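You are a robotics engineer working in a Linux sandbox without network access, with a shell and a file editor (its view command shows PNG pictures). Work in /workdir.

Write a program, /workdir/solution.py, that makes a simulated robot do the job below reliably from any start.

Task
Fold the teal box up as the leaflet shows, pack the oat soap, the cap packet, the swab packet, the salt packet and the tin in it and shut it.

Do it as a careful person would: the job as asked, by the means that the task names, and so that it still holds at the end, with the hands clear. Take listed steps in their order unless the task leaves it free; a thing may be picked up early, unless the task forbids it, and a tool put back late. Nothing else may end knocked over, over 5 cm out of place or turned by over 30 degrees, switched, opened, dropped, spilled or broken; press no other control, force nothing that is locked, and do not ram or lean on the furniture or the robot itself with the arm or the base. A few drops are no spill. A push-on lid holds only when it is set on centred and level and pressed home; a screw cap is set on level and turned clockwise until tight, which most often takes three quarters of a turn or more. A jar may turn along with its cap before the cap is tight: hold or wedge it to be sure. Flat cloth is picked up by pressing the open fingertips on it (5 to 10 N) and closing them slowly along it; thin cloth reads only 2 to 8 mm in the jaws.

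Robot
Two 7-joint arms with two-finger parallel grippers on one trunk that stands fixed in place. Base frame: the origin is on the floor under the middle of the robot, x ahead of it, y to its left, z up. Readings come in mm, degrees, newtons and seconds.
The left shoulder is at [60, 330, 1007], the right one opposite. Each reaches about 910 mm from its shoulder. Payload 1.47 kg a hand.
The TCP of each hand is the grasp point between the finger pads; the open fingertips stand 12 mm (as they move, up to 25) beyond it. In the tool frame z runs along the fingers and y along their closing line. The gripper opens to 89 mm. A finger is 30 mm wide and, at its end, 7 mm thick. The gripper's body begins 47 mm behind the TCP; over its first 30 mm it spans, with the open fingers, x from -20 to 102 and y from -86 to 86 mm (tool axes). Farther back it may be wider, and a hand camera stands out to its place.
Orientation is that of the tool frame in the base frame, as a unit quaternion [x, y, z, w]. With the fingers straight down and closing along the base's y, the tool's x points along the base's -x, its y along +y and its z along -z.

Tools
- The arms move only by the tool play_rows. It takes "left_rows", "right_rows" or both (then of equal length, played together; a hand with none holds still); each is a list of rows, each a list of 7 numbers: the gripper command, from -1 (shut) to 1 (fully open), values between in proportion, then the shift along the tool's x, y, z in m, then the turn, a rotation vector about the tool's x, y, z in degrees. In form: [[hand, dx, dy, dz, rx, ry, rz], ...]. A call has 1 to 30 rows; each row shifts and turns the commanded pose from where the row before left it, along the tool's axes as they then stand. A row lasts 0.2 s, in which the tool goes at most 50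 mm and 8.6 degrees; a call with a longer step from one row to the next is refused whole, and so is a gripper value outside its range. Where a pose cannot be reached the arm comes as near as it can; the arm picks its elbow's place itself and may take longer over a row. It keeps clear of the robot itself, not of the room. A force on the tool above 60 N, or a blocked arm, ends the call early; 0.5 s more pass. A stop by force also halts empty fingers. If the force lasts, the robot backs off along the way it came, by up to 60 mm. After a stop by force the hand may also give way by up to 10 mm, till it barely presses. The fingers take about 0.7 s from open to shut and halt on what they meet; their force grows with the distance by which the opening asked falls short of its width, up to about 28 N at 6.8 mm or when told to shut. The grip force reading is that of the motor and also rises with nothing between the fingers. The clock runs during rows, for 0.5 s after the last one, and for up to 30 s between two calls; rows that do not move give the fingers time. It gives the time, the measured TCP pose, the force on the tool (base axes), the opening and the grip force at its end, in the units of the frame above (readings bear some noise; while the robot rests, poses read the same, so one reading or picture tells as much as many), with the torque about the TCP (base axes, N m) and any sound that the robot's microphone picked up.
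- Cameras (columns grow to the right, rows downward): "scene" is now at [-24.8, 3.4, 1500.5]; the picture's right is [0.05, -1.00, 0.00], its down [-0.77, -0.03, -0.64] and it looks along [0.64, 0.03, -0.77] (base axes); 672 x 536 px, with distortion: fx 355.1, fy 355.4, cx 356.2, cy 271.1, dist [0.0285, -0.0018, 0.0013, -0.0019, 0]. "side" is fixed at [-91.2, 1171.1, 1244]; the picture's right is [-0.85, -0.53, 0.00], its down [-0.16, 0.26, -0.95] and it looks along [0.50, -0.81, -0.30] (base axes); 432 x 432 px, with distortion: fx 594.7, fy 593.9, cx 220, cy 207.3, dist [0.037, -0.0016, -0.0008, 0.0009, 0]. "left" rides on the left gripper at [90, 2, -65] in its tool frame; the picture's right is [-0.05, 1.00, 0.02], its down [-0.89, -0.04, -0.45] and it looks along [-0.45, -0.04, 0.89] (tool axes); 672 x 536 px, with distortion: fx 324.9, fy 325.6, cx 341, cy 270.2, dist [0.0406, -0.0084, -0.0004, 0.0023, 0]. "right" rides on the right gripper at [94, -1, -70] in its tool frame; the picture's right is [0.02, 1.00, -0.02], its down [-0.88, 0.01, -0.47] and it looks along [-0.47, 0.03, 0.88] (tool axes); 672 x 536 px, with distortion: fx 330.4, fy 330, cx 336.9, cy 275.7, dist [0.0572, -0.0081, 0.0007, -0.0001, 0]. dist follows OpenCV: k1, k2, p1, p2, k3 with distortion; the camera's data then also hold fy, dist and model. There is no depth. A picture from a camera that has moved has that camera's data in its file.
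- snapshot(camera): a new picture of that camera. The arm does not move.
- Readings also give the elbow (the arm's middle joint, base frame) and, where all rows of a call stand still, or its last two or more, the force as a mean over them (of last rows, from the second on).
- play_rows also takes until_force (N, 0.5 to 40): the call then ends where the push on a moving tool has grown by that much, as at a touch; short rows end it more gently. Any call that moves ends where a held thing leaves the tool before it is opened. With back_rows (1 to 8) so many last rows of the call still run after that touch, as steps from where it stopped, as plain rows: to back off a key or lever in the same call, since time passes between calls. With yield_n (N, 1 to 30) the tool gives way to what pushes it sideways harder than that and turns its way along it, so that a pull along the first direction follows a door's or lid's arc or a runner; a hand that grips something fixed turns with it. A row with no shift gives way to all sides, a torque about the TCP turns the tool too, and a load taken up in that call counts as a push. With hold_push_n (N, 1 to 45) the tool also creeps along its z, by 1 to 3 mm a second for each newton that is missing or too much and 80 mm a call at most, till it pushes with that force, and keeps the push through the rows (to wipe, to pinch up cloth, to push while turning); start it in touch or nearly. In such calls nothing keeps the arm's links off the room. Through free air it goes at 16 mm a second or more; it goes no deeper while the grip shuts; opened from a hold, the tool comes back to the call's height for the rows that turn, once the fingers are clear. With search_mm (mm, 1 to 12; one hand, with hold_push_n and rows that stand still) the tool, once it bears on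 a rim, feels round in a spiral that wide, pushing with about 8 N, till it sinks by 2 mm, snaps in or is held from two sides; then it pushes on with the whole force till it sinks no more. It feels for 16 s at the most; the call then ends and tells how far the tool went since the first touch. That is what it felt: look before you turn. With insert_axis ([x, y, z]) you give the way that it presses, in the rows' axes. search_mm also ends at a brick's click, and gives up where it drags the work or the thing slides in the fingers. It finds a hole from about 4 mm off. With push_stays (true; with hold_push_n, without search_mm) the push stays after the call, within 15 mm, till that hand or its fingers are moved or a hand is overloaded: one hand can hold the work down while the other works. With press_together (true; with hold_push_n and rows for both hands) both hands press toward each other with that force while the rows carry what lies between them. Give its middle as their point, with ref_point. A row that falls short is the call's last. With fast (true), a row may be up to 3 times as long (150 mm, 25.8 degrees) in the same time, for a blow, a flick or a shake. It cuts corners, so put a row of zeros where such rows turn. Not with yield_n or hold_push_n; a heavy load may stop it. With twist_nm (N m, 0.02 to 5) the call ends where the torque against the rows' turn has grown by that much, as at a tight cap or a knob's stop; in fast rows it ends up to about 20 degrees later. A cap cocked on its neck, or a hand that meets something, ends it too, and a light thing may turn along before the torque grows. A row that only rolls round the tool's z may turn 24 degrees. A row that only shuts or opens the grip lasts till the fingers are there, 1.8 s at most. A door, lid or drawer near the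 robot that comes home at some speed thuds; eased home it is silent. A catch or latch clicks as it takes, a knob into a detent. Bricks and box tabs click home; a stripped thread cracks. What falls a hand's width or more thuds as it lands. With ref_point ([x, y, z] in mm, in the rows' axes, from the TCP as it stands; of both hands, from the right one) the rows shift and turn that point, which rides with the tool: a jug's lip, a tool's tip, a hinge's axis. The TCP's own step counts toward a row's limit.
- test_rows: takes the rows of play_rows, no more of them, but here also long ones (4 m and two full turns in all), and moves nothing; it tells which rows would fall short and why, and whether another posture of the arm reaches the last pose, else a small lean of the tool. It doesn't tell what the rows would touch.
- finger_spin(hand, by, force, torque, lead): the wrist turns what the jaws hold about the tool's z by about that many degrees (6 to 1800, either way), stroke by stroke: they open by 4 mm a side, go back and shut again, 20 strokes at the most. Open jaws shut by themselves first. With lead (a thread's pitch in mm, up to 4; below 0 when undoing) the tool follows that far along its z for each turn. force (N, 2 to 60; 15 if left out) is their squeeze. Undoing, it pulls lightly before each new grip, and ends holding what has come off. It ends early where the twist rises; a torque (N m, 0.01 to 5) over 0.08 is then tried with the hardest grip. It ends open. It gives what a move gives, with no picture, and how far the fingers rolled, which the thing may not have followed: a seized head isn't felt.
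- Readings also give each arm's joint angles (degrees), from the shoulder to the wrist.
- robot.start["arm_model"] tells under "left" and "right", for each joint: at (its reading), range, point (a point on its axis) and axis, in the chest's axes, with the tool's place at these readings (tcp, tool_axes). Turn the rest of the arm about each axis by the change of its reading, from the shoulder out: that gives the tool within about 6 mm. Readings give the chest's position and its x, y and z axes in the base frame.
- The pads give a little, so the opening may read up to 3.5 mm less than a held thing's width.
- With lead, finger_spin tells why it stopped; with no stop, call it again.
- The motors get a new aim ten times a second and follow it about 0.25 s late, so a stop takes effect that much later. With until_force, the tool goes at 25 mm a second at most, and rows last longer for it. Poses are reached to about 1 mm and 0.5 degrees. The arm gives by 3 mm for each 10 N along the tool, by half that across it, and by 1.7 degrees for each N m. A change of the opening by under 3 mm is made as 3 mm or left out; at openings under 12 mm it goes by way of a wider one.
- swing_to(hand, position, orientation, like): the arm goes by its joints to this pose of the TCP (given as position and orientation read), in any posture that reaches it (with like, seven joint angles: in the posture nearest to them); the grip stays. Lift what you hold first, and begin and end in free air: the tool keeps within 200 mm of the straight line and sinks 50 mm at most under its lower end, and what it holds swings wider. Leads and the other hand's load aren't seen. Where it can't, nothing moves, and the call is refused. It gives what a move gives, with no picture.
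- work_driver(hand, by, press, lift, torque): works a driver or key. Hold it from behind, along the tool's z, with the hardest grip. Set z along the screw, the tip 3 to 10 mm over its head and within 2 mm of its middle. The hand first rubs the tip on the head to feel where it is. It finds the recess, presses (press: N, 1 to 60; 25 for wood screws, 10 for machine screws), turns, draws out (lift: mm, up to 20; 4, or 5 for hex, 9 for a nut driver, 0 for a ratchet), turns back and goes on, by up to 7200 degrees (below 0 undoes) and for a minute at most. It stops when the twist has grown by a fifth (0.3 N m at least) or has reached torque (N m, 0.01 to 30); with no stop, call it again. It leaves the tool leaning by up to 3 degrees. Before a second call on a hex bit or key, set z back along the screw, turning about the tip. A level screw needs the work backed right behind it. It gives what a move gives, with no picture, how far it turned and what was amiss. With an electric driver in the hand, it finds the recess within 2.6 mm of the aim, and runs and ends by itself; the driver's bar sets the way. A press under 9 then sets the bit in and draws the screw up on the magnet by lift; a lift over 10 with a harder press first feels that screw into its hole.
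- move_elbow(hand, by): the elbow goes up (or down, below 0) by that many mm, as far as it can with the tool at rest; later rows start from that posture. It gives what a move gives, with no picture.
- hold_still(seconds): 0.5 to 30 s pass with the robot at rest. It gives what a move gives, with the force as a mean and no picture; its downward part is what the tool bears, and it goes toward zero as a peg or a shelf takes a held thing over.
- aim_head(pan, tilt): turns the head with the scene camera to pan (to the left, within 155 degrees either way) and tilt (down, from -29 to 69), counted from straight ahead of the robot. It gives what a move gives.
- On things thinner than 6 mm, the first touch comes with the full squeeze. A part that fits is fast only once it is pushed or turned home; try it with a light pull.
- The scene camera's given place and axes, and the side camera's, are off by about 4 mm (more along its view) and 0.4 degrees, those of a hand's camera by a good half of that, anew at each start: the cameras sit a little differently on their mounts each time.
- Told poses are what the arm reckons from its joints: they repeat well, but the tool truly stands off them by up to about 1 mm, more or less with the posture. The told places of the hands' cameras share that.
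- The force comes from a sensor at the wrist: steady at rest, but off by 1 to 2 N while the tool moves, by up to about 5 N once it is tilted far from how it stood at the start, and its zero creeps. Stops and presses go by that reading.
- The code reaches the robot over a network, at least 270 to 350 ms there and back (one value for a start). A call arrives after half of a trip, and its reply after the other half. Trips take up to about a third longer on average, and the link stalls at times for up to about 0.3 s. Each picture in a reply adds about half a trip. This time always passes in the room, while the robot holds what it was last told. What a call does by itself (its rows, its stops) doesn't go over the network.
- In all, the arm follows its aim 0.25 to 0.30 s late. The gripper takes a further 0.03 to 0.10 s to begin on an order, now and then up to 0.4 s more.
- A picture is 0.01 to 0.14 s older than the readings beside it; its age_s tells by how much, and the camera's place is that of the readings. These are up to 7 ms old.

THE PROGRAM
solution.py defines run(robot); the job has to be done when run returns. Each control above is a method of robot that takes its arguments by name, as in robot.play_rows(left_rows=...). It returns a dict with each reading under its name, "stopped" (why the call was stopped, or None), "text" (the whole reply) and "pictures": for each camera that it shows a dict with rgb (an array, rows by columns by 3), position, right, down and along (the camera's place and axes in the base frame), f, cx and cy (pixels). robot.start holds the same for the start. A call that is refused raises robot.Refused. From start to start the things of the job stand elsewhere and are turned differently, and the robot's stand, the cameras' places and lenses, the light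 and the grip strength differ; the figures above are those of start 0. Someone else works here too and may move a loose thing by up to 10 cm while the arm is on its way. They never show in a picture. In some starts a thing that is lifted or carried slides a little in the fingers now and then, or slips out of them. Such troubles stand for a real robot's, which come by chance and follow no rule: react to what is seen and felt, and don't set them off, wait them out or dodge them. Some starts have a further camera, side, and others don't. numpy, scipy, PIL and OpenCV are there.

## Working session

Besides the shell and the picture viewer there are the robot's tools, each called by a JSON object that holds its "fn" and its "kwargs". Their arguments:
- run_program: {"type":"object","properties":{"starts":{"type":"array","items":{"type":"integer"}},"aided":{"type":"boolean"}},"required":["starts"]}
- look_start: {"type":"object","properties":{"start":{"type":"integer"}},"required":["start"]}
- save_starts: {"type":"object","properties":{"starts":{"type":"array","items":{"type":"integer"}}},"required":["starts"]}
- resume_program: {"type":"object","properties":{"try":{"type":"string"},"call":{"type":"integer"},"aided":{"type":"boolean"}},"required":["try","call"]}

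Start 0 reads:
t: 0.0
left_position: [419.9, 193.2, 1067.4]
left_orientation: [0.0, 1.0, 0.0, 0.0]
left_force: [0.0, 0.0, 0.0]
left_wrist_torque: [0.0, 0.0, 0.0]
left_finger_gap: 88.8
left_grasp_force: 0.2
left_joint angles: [72.3, -25.7, -41.1, 118.2, -16.8, 82.1, -143.6]
left_elbow: [65.1, 428.0, 1288.0]
right_position: [444.8, -674.4, 1026.0]
right_orientation: [0.0, 1.0, 0.0, 0.0]
right_force: [0.0, 0.0, 0.0]
right_wrist_torque: [0.0, 0.0, 0.0]
right_finger_gap: 88.8
right_grasp_force: 0.2
right_joint angles: [-16.2, 8.2, -27.7, 98.3, 3.9, 74.5, 135.3]
right_elbow: [137.9, -378.0, 1290.1]
chest position: [-0.1, 0.1, 1006.8]
chest axes: [[1.0, 0.0004, 0.0], [-0.0004, 1.0, 0.0], [0.0, 0.0, 1.0]]
head pan, tilt: [2.6, 50.5]
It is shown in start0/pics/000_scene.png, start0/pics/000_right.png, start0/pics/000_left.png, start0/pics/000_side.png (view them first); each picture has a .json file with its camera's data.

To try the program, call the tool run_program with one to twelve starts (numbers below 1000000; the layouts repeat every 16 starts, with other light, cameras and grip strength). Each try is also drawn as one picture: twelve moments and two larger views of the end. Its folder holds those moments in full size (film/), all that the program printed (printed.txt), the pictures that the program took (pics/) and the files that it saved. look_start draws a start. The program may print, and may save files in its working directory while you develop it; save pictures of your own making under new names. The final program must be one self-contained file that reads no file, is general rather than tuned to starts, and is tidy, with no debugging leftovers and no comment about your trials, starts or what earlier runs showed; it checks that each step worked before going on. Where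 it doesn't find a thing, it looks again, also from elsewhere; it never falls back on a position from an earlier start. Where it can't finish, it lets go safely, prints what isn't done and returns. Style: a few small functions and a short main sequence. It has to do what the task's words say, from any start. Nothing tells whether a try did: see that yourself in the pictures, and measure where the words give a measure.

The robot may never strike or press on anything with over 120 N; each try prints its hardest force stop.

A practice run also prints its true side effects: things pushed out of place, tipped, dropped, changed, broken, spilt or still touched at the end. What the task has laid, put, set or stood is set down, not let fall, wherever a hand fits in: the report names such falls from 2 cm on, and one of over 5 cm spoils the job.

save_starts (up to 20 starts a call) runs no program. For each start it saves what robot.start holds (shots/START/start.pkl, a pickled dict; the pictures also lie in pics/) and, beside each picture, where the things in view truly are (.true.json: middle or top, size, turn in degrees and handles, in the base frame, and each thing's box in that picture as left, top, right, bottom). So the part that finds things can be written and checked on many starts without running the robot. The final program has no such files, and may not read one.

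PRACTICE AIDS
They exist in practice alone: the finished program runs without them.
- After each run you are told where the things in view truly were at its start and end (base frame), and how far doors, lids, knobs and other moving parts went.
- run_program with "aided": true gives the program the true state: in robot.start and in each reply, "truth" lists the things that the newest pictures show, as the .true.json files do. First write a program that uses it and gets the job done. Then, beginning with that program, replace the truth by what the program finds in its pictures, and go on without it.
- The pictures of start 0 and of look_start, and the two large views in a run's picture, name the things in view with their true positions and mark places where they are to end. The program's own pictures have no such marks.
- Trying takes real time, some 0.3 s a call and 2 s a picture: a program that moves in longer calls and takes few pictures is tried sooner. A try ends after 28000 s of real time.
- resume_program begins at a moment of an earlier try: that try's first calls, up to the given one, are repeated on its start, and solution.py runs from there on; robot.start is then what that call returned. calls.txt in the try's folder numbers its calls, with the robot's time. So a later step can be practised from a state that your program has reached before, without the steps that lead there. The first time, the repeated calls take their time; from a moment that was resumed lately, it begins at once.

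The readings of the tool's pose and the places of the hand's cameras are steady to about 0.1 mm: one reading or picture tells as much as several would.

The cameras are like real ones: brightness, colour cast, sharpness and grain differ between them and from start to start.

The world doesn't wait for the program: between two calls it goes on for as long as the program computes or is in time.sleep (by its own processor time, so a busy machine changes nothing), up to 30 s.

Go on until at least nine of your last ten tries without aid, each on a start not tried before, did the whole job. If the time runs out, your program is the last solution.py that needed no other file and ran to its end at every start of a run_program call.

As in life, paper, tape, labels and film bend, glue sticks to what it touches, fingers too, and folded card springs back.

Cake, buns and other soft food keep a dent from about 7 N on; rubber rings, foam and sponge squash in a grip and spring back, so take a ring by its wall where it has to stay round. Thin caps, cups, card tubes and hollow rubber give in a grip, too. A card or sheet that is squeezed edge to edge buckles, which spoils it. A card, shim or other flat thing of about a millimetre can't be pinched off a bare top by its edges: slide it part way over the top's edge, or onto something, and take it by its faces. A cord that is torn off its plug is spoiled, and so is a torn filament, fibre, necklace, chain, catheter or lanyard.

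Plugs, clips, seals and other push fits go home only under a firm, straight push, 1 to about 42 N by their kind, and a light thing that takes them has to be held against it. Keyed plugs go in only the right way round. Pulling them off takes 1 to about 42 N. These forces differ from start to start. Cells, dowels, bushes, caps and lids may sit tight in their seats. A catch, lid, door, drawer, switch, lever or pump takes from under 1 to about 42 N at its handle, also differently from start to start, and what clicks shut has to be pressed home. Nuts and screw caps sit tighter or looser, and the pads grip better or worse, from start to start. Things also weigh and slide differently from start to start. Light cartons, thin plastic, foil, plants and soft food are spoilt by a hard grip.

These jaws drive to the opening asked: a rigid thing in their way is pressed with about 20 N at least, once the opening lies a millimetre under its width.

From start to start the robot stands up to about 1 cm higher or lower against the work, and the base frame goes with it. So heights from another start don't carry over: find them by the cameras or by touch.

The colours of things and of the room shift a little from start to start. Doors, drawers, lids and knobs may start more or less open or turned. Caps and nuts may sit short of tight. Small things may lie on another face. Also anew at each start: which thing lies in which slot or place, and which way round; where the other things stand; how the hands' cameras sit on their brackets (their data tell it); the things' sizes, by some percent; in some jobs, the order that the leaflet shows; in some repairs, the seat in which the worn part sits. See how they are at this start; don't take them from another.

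```bash
cd /workdir; ls -laR . | head -50; cat start0/pics/*.json; nproc; free -g; python3 -c "import cv2, scipy, numpy; print(cv2.__version__, scipy.__version__, numpy.__version__)"; pip list 2>/dev/null
```

```text
.:
total 16
drwxr-xr-x  4 agent agent 4096 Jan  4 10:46 .
drwxr-xr-x 22 root  root  4096 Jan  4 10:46 ..
drwxr-xr-x  2 agent agent 4096 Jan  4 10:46 pics
drwxr-xr-x  3 agent agent 4096 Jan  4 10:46 start0

./pics:
total 8
drwxr-xr-x 2 agent agent 4096 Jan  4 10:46 .
drwxr-xr-x 4 agent agent 4096 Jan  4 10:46 ..

./start0:
total 12
drwxr-xr-x 3 agent agent 4096 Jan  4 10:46 .
drwxr-xr-x 4 agent agent 4096 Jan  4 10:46 ..
drwxr-xr-x 2 agent agent 4096 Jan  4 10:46 pics

./start0/pics:
total 1676
drwxr-xr-x 2 agent agent   4096 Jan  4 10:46 .
drwxr-xr-x 3 agent agent   4096 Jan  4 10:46 ..
-rw-r--r-- 1 agent agent    277 Jan  1  1970 000_left.json
-rw-r--r-- 1 agent agent 408271 Jan  1  1970 000_left.png
-rw-r--r-- 1 agent agent    275 Jan  1  1970 000_right.json
-rw-r--r-- 1 agent agent 474647 Jan  1  1970 000_right.png
-rw-r--r-- 1 agent agent    271 Jan  1  1970 000_scene.json
-rw-r--r-- 1 agent agent 487639 Jan  1  1970 000_scene.png
-rw-r--r-- 1 agent agent    276 Jan  1  1970 000_side.json
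-rw-r--r-- 1 agent agent 315199 Jan  1  1970 000_side.png
{"position": [329.0, 195.3, 1131.9], "right": [0.0539, 0.9985, -0.0153], "down": [0.8937, -0.0414, 0.4467], "along": [0.4454, -0.0377, -0.8945], "f": 324.9, "cx": 341.0, "cy": 270.2, "fy": 325.6, "dist": [0.0406, -0.0084, -0.0004, 0.0023, 0], "model": "radial", "age_s": 0.041}{"position": [351.9, -675.1, 1097.0], "right": [-0.017, 0.9996, 0.0229], "down": [0.8845, 0.0043, 0.4666], "along": [0.4663, 0.0283, -0.8842], "f": 330.4, "cx": 336.9, "cy": 275.7, "fy": 330.0, "dist": [0.0572, -0.0081, 0.0007, -0.0001, 0], "model": "radial", "age_s": 0.031}{"position": [-24.8, 3.4, 1500.5], "right": [0.0451, -0.999, 0.0], "down": [-0.771, -0.0348, -0.6359], "along": [0.6352, 0.0287, -0.7718], "f": 355.1, "cx": 356.2, "cy": 271.1, "fy": 355.4, "dist": [0.0285, -0.0018, 0.0013, -0.0019, 0], "model": "radial", "age_s": 0.027}{"position": [-91.2, 1171.1, 1244.0], "right": [-0.8502, -0.5265, 0.0], "down": [-0.1602, 0.2586, -0.9526], "along": [0.5015, -0.8099, -0.3042], "f": 594.7, "cx": 220.0, "cy": 207.3, "fy": 593.9, "dist": [0.037, -0.0016, -0.0008, 0.0009, 0], "model": "radial", "age_s": 0.101}2
               total        used        free      shared  buff/cache   available
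Mem:               3           0           3           0           0           3
Swap:              0           0           0
4.12.0 1.16.1 2.3.5
```

View /workdir/start0/pics/000_scene.png

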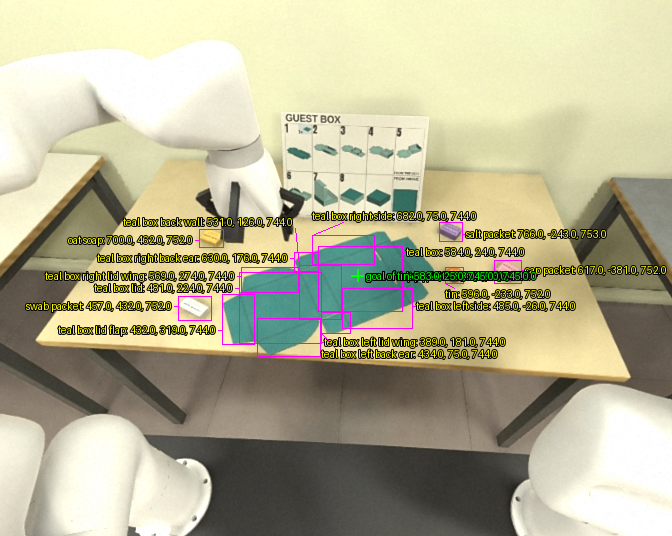

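View /workdir/start0/pics/000_right.png

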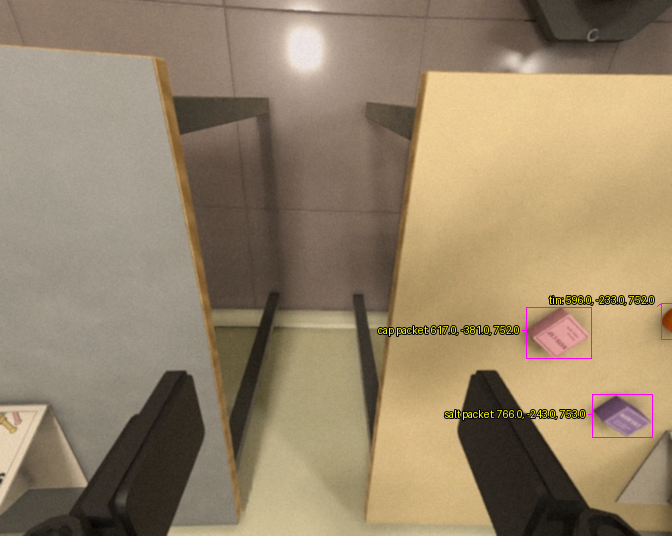

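View /workdir/start0/pics/000_left.png

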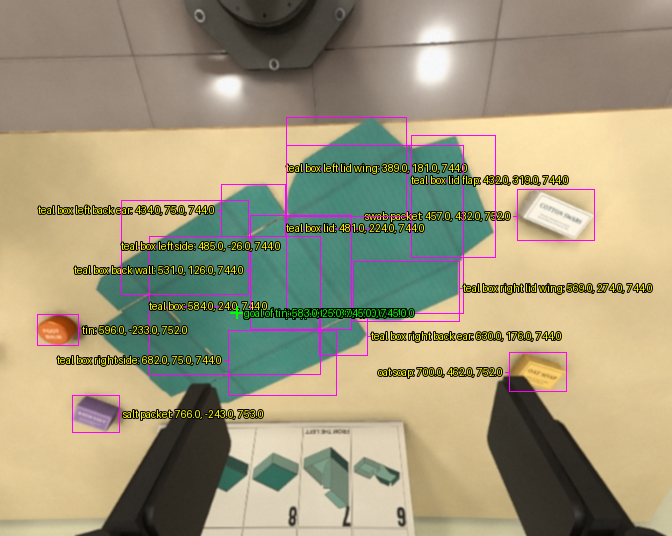

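View /workdir/start0/pics/000_side.png

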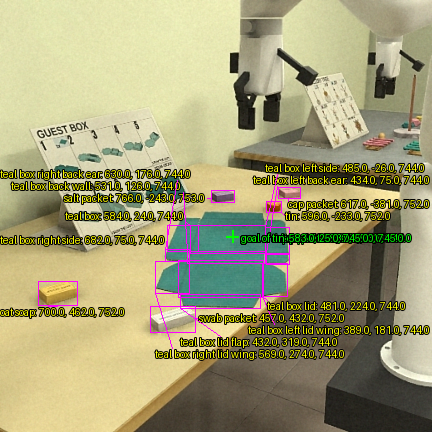

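{"fn": "save_starts", "kwargs": {"starts": [0,1,2,3,4,5,6,7,8,9,10,11,12,13,14,15]}}

```text
shots/0: start.pkl, pics/000_scene.true.json, pics/000_right.true.json, pics/000_left.true.json, pics/000_side.true.json
shots/1: start.pkl, pics/000_scene.true.json, pics/000_right.true.json, pics/000_left.true.json, pics/000_side.true.json
shots/2: start.pkl, pics/000_scene.true.json, pics/000_right.true.json, pics/000_left.true.json, pics/000_side.true.json
shots/3: start.pkl, pics/000_scene.true.json, pics/000_right.true.json, pics/000_left.true.json, pics/000_side.true.json
shots/4: start.pkl, pics/000_scene.true.json, pics/000_right.true.json, pics/000_left.true.json, pics/000_side.true.json
shots/5: start.pkl, pics/000_scene.true.json, pics/000_right.true.json, pics/000_left.true.json, pics/000_side.true.json
shots/6: start.pkl, pics/000_scene.true.json, pics/000_right.true.json, pics/000_left.true.json, pics/000_side.true.json
shots/7: start.pkl, pics/000_scene.true.json, pics/000_right.true.json, pics/000_left.true.json, pics/000_side.true.json
shots/8: start.pkl, pics/000_scene.true.json, pics/000_right.true.json, pics/000_left.true.json, pics/000_side.true.json
shots/9: start.pkl, pics/000_scene.true.json, pics/000_right.true.json, pics/000_left.true.json, pics/000_side.true.json
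shots/10: start.pkl, pics/000_scene.true.json, pics/000_right.true.json, pics/000_left.true.json, pics/000_side.true.json
shots/11: start.pkl, pics/000_scene.true.json, pics/000_right.true.json, pics/000_left.true.json, pics/000_side.true.json
shots/12: start.pkl, pics/000_scene.true.json, pics/000_right.true.json, pics/000_left.true.json, pics/000_side.true.json
shots/13: start.pkl, pics/000_scene.true.json, pics/000_right.true.json, pics/000_left.true.json, pics/000_side.true.json
shots/14: start.pkl, pics/000_scene.true.json, pics/000_right.true.json, pics/000_left.true.json, pics/000_side.true.json
shots/15: start.pkl, pics/000_scene.true.json, pics/000_right.true.json, pics/000_left.true.json, pics/000_side.true.json
```

```bash
cd /workdir; ls shots/0 shots/0/pics; cat shots/0/pics/000_scene.true.json; echo; python3 -c "
import pickle
d=pickle.load(open('shots/0/start.pkl','rb'))
for k,v in d.items():
    if k=='pictures':
        for c,p in v.items(): print(c,{a:(b if a!='rgb' else b.shape) for a,b in p.items()})
    else: print(k,':',v)
"
```

```text
shots/0:
pics
start.pkl

shots/0/pics:
000_left.json
000_left.png
000_left.true.json
000_right.json
000_right.png
000_right.true.json
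000_scene.json
000_scene.png
000_scene.true.json
000_side.json
000_side.png
000_side.true.json
{"time_s": 0.0, "things": [{"name": "teal box", "centre": [584.0, 24.0, 744.0], "size": [167.0, 174.0, 2.0], "yaw": 27.0, "tilt": 0, "foot_top_z": [743.0, 745.0], "box": [318, 246, 402, 311]}, {"name": "oat soap", "centre": [700.0, 462.0, 752.0], "size": [59.0, 40.0, 19.0], "yaw": 68.0, "tilt": 0, "foot_top_z": [743.0, 762.0], "box": [199, 229, 223, 247]}, {"name": "teal box inside", "top": [583.0, 25.0, 745.0], "size": [141.0, 141.0], "yaw": 27.0}, {"name": "cap packet", "centre": [617.0, -381.0, 752.0], "size": [50.0, 50.0, 18.0], "yaw": -132.0, "tilt": 0, "foot_top_z": [743.0, 761.0], "box": [494, 260, 521, 283]}, {"name": "swab packet", "centre": [457.0, 432.0, 752.0], "size": [71.0, 32.0, 18.0], "yaw": 65.0, "tilt": 0, "foot_top_z": [743.0, 760.0], "box": [178, 296, 211, 320]}, {"name": "salt packet", "centre": [766.0, -243.0, 753.0], "size": [56.0, 40.0, 21.0], "yaw": 56.0, "tilt": 0, "foot_top_z": [743.0, 764.0], "box": [439, 222, 462, 241]}, {"name": "tin", "centre": [596.0, -233.0, 752.0], "size": [42.0, 42.0, 19.0], "yaw": 86.0, "tilt": 0, "foot_top_z": [743.0, 762.0], "box": [445, 267, 463, 283]}, {"name": "teal box left lid wing", "centre": [389.0, 181.0, 744.0], "handles": [[367.0, 185.0, 744.0]], "moves": "turns", "axis": [-0.46, 0.89, 0.0], "pivot": [409.0, 188.0, 744.0], "now": 0.0, "shut_open": [90.0, 0.0], "box": [257, 318, 320, 356]}, {"name": "teal box lid", "centre": [481.0, 224.0, 744.0], "moves": "turns", "axis": [0.89, 0.46, 0.0], "pivot": [519.0, 150.0, 744.0], "now": 0.0, "shut_open": [90.0, 0.0], "box": [239, 272, 321, 343]}, {"name": "teal box left back ear", "centre": [434.0, 75.0, 744.0], "handles": [[433.0, 100.0, 744.0]], "moves": "turns", "axis":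 [0.89, 0.46, 0.0], "pivot": [446.0, 49.0, 744.0], "now": 0.0, "shut_open": [90.0, 0.0], "box": [321, 312, 350, 333]}, {"name": "teal box lid flap", "centre": [432.0, 319.0, 744.0], "handles": [[425.0, 333.0, 744.0]], "moves": "turns", "axis": [0.89, 0.46, 0.0], "pivot": [442.0, 298.0, 744.0], "now": 0.0, "shut_open": [90.0, 0.0], "box": [222, 294, 254, 344]}, {"name": "teal box back wall", "centre": [531.0, 126.0, 744.0], "moves": "turns", "axis": [0.89, 0.46, 0.0], "pivot": [544.0, 102.0, 744.0], "now": -0.0, "shut_open": [90.0, 0.0], "box": [299, 265, 341, 319]}, {"name": "teal box right lid wing", "centre": [569.0, 274.0, 744.0], "handles": [[579.0, 294.0, 744.0]], "moves": "turns", "axis": [0.46, -0.89, 0.0], "pivot": [552.0, 261.0, 744.0], "now": 0.0, "shut_open": [90.0, 0.0], "box": [241, 267, 298, 292]}, {"name": "teal box right back ear", "centre": [630.0, 176.0, 744.0], "handles": [[616.0, 194.0, 744.0]], "moves": "turns", "axis": [0.89, 0.46, 0.0], "pivot": [643.0, 151.0, 744.0], "now": 0.0, "shut_open": [90.0, 0.0], "box": [294, 252, 318, 271]}, {"name": "teal box left side", "centre": [485.0, -26.0, 744.0], "moves": "turns", "axis": [-0.46, 0.89, 0.0], "pivot": [509.0, -14.0, 744.0], "now": -0.0, "shut_open": [90.0, 0.0], "box": [342, 288, 412, 328]}, {"name": "teal box right side", "centre": [682.0, 75.0, 744.0], "moves": "turns", "axis": [0.46, -0.89, 0.0], "pivot": [658.0, 63.0, 744.0], "now": -0.0, "shut_open": [90.0, 0.0], "box": [312, 235, 374, 264]}]}
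stopped : None
text : t: 0.0
left_position: [419.9, 193.2, 1067.4]
left_orientation: [0.0, 1.0, 0.0, 0.0]
left_force: [0.0, 0.0, 0.0]
left_wrist_torque: [0.0, 0.0, 0.0]
left_finger_gap: 88.8
left_grasp_force: 0.2
left_joint angles: [72.3, -25.7, -41.1, 118.2, -16.8, 82.1, -143.6]
left_elbow: [65.1, 428.0, 1288.0]
right_position: [444.8, -674.4, 1026.0]
right_orientation: [0.0, 1.0, 0.0, 0.0]
right_force: [0.0, 0.0, 0.0]
right_wrist_torque: [0.0, 0.0, 0.0]
right_finger_gap: 88.8
right_grasp_force: 0.2
right_joint angles: [-16.2, 8.2, -27.7, 98.3, 3.9, 74.5, 135.3]
right_elbow: [137.9, -378.0, 1290.1]
chest position: [-0.1, 0.1, 1006.8]
chest axes: [[1.0, 0.0004, 0.0], [-0.0004, 1.0, 0.0], [0.0, 0.0, 1.0]]
head pan, tilt: [2.6, 50.5]
t : 0.0
left_position : [419.9, 193.2, 1067.4]
left_orientation : [0.0, 1.0, 0.0, 0.0]
left_force : [0.0, 0.0, 0.0]
left_wrist_torque : [0.0, 0.0, 0.0]
left_finger_gap : 88.8
left_grasp_force : 0.2
left_joint angles : [72.3, -25.7, -41.1, 118.2, -16.8, 82.1, -143.6]
left_elbow : [65.1, 428.0, 1288.0]
right_position : [444.8, -674.4, 1026.0]
right_orientation : [0.0, 1.0, 0.0, 0.0]
right_force : [0.0, 0.0, 0.0]
right_wrist_torque : [0.0, 0.0, 0.0]
right_finger_gap : 88.8
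right_grasp_force : 0.2
right_joint angles : [-16.2, 8.2, -27.7, 98.3, 3.9, 74.5, 135.3]
right_elbow : [137.9, -378.0, 1290.1]
chest position : [-0.1, 0.1, 1006.8]
chest axes : [[1.0, 0.0004, 0.0], [-0.0004, 1.0, 0.0], [0.0, 0.0, 1.0]]
head pan, tilt : [2.6, 50.5]
scene {'position': array([ -24.8,    3.4, 1500.5]), 'right': array([ 0.0451, -0.999 ,  0.    ]), 'down': array([-0.771 , -0.0348, -0.6359]), 'along': array([ 0.6352,  0.0287, -0.7718]), 'f': 355.1, 'cx': 356.2, 'cy': 271.1, 'fy': 355.4, 'dist': array([ 0.0285, -0.0018,  0.0013, -0.0019,  0.    ]), 'model': 'radial', 'age_s': 0.027, 'rgb': (536, 672, 3)}
right {'position': array([ 351.9, -675.1, 1097. ]), 'right': array([-0.017 ,  0.9996,  0.0229]), 'down': array([0.8845, 0.0043, 0.4666]), 'along': array([ 0.4663,  0.0283, -0.8842]), 'f': 330.4, 'cx': 336.9, 'cy': 275.7, 'fy': 330.0, 'dist': array([ 0.0572, -0.0081,  0.0007, -0.0001,  0.    ]), 'model': 'radial', 'age_s': 0.031, 'rgb': (536, 672, 3)}
left {'position': array([ 329. ,  195.3, 1131.9]), 'right': array([ 0.0539,  0.9985, -0.0153]), 'down': array([ 0.8937, -0.0414,  0.4467]), 'along': array([ 0.4454, -0.0377, -0.8945]), 'f': 324.9, 'cx': 341.0, 'cy': 270.2, 'fy': 325.6, 'dist': array([ 0.0406, -0.0084, -0.0004,  0.0023,  0.    ]), 'model': 'radial', 'age_s': 0.041, 'rgb': (536, 672, 3)}
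side {'position': array([ -91.2, 1171.1, 1244. ]), 'right': array([-0.8502, -0.5265,  0.    ]), 'down': array([-0.1602,  0.2586, -0.9526]), 'along': array([ 0.5015, -0.8099, -0.3042]), 'f': 594.7, 'cx': 220.0, 'cy': 207.3, 'fy': 593.9, 'dist': array([ 0.037 , -0.0016, -0.0008,  0.0009,  0.    ]), 'model': 'radial', 'age_s': 0.101, 'rgb': (432, 432, 3)}
arm_model : {'left': {'at': [72.29, -25.74, -41.13, 118.25, -16.76, 82.12, -143.58], 'range': [[-175.0, 175.0], [-116.0, 118.0], [-175.0, 175.0], [-3.0, 181.0], [-175.0, 175.0], [-95.0, 178.0], [-175.0, 175.0]], 'point': [[60.0, 330.0, 0.0], [60.0, 330.0, 0.0], [21.3, 451.2, 263.9], [65.0, 427.8, 281.1], [359.3, 238.0, 307.3], [359.3, 238.0, 307.3], [420.3, 192.8, 210.2]], 'axis': [[0.0, 0.0, -1.0], [0.9526, 0.3041, 0.0], [0.1321, -0.4138, -0.9008], [0.5373, 0.7935, -0.2857], [-0.7963, 0.5889, 0.1381], [0.5946, 0.804, -0.0002], [0.0008, -0.0004, 1.0]], 'slides': [False, False, False, False, False, False, False], 'tcp': [420.2, 192.9, 60.4], 'tool_axes': [[-1.0, 0.0011, 0.0008], [0.0011, 1.0, 0.0004], [-0.0008, 0.0004, -1.0]]}, 'right': {'at': [-16.22, 8.21, -27.67, 98.31, 3.94, 74.45, 135.28], 'range': [[-175.0, 175.0], [-116.0, 118.0], [-175.0, 175.0], [-3.0, 181.0], [-175.0, 175.0], [-95.0, 178.0], [-175.0, 175.0]], 'point': [[60.0, -330.0, 0.0], [60.0, -330.0, 0.0], [100.2, -341.7, 290.0], [137.6, -378.0, 283.4], [390.5, -620.9, 266.0], [390.5, -620.9, 266.0], [444.5, -674.4, 168.9]], 'axis': [[0.0, 0.0, 1.0], [0.2794, 0.9602, 0.0], [0.1372, -0.0399, 0.9897], [0.6887, 0.722, -0.0663], [0.6846, -0.6777, -0.2683], [0.7035, 0.7107, -0.0002], [-0.0003, 0.0, -1.0]], 'slides': [False, False, False, False, False, False, False], 'tcp': [444.5, -674.4, 19.1], 'tool_axes': [[-1.0, -0.0001, 0.0003], [-0.0001, 1.0, 0.0], [-0.0003,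 0.0, -1.0]]}}
```

```bash
cd /workdir; mkdir -p tmp; python3 -c "
import cv2, numpy as np
ims=[cv2.imread(f'shots/{i}/pics/000_scene.png')[80:420,60:640] for i in range(16)]
for k in range(2):
    rows=[np.hstack(ims[k*8+2*r:k*8+2*r+2]) for r in range(4)]
    cv2.imwrite(f'tmp/m{k}.png',np.vstack(rows))
"
```

```text
(no output)
```

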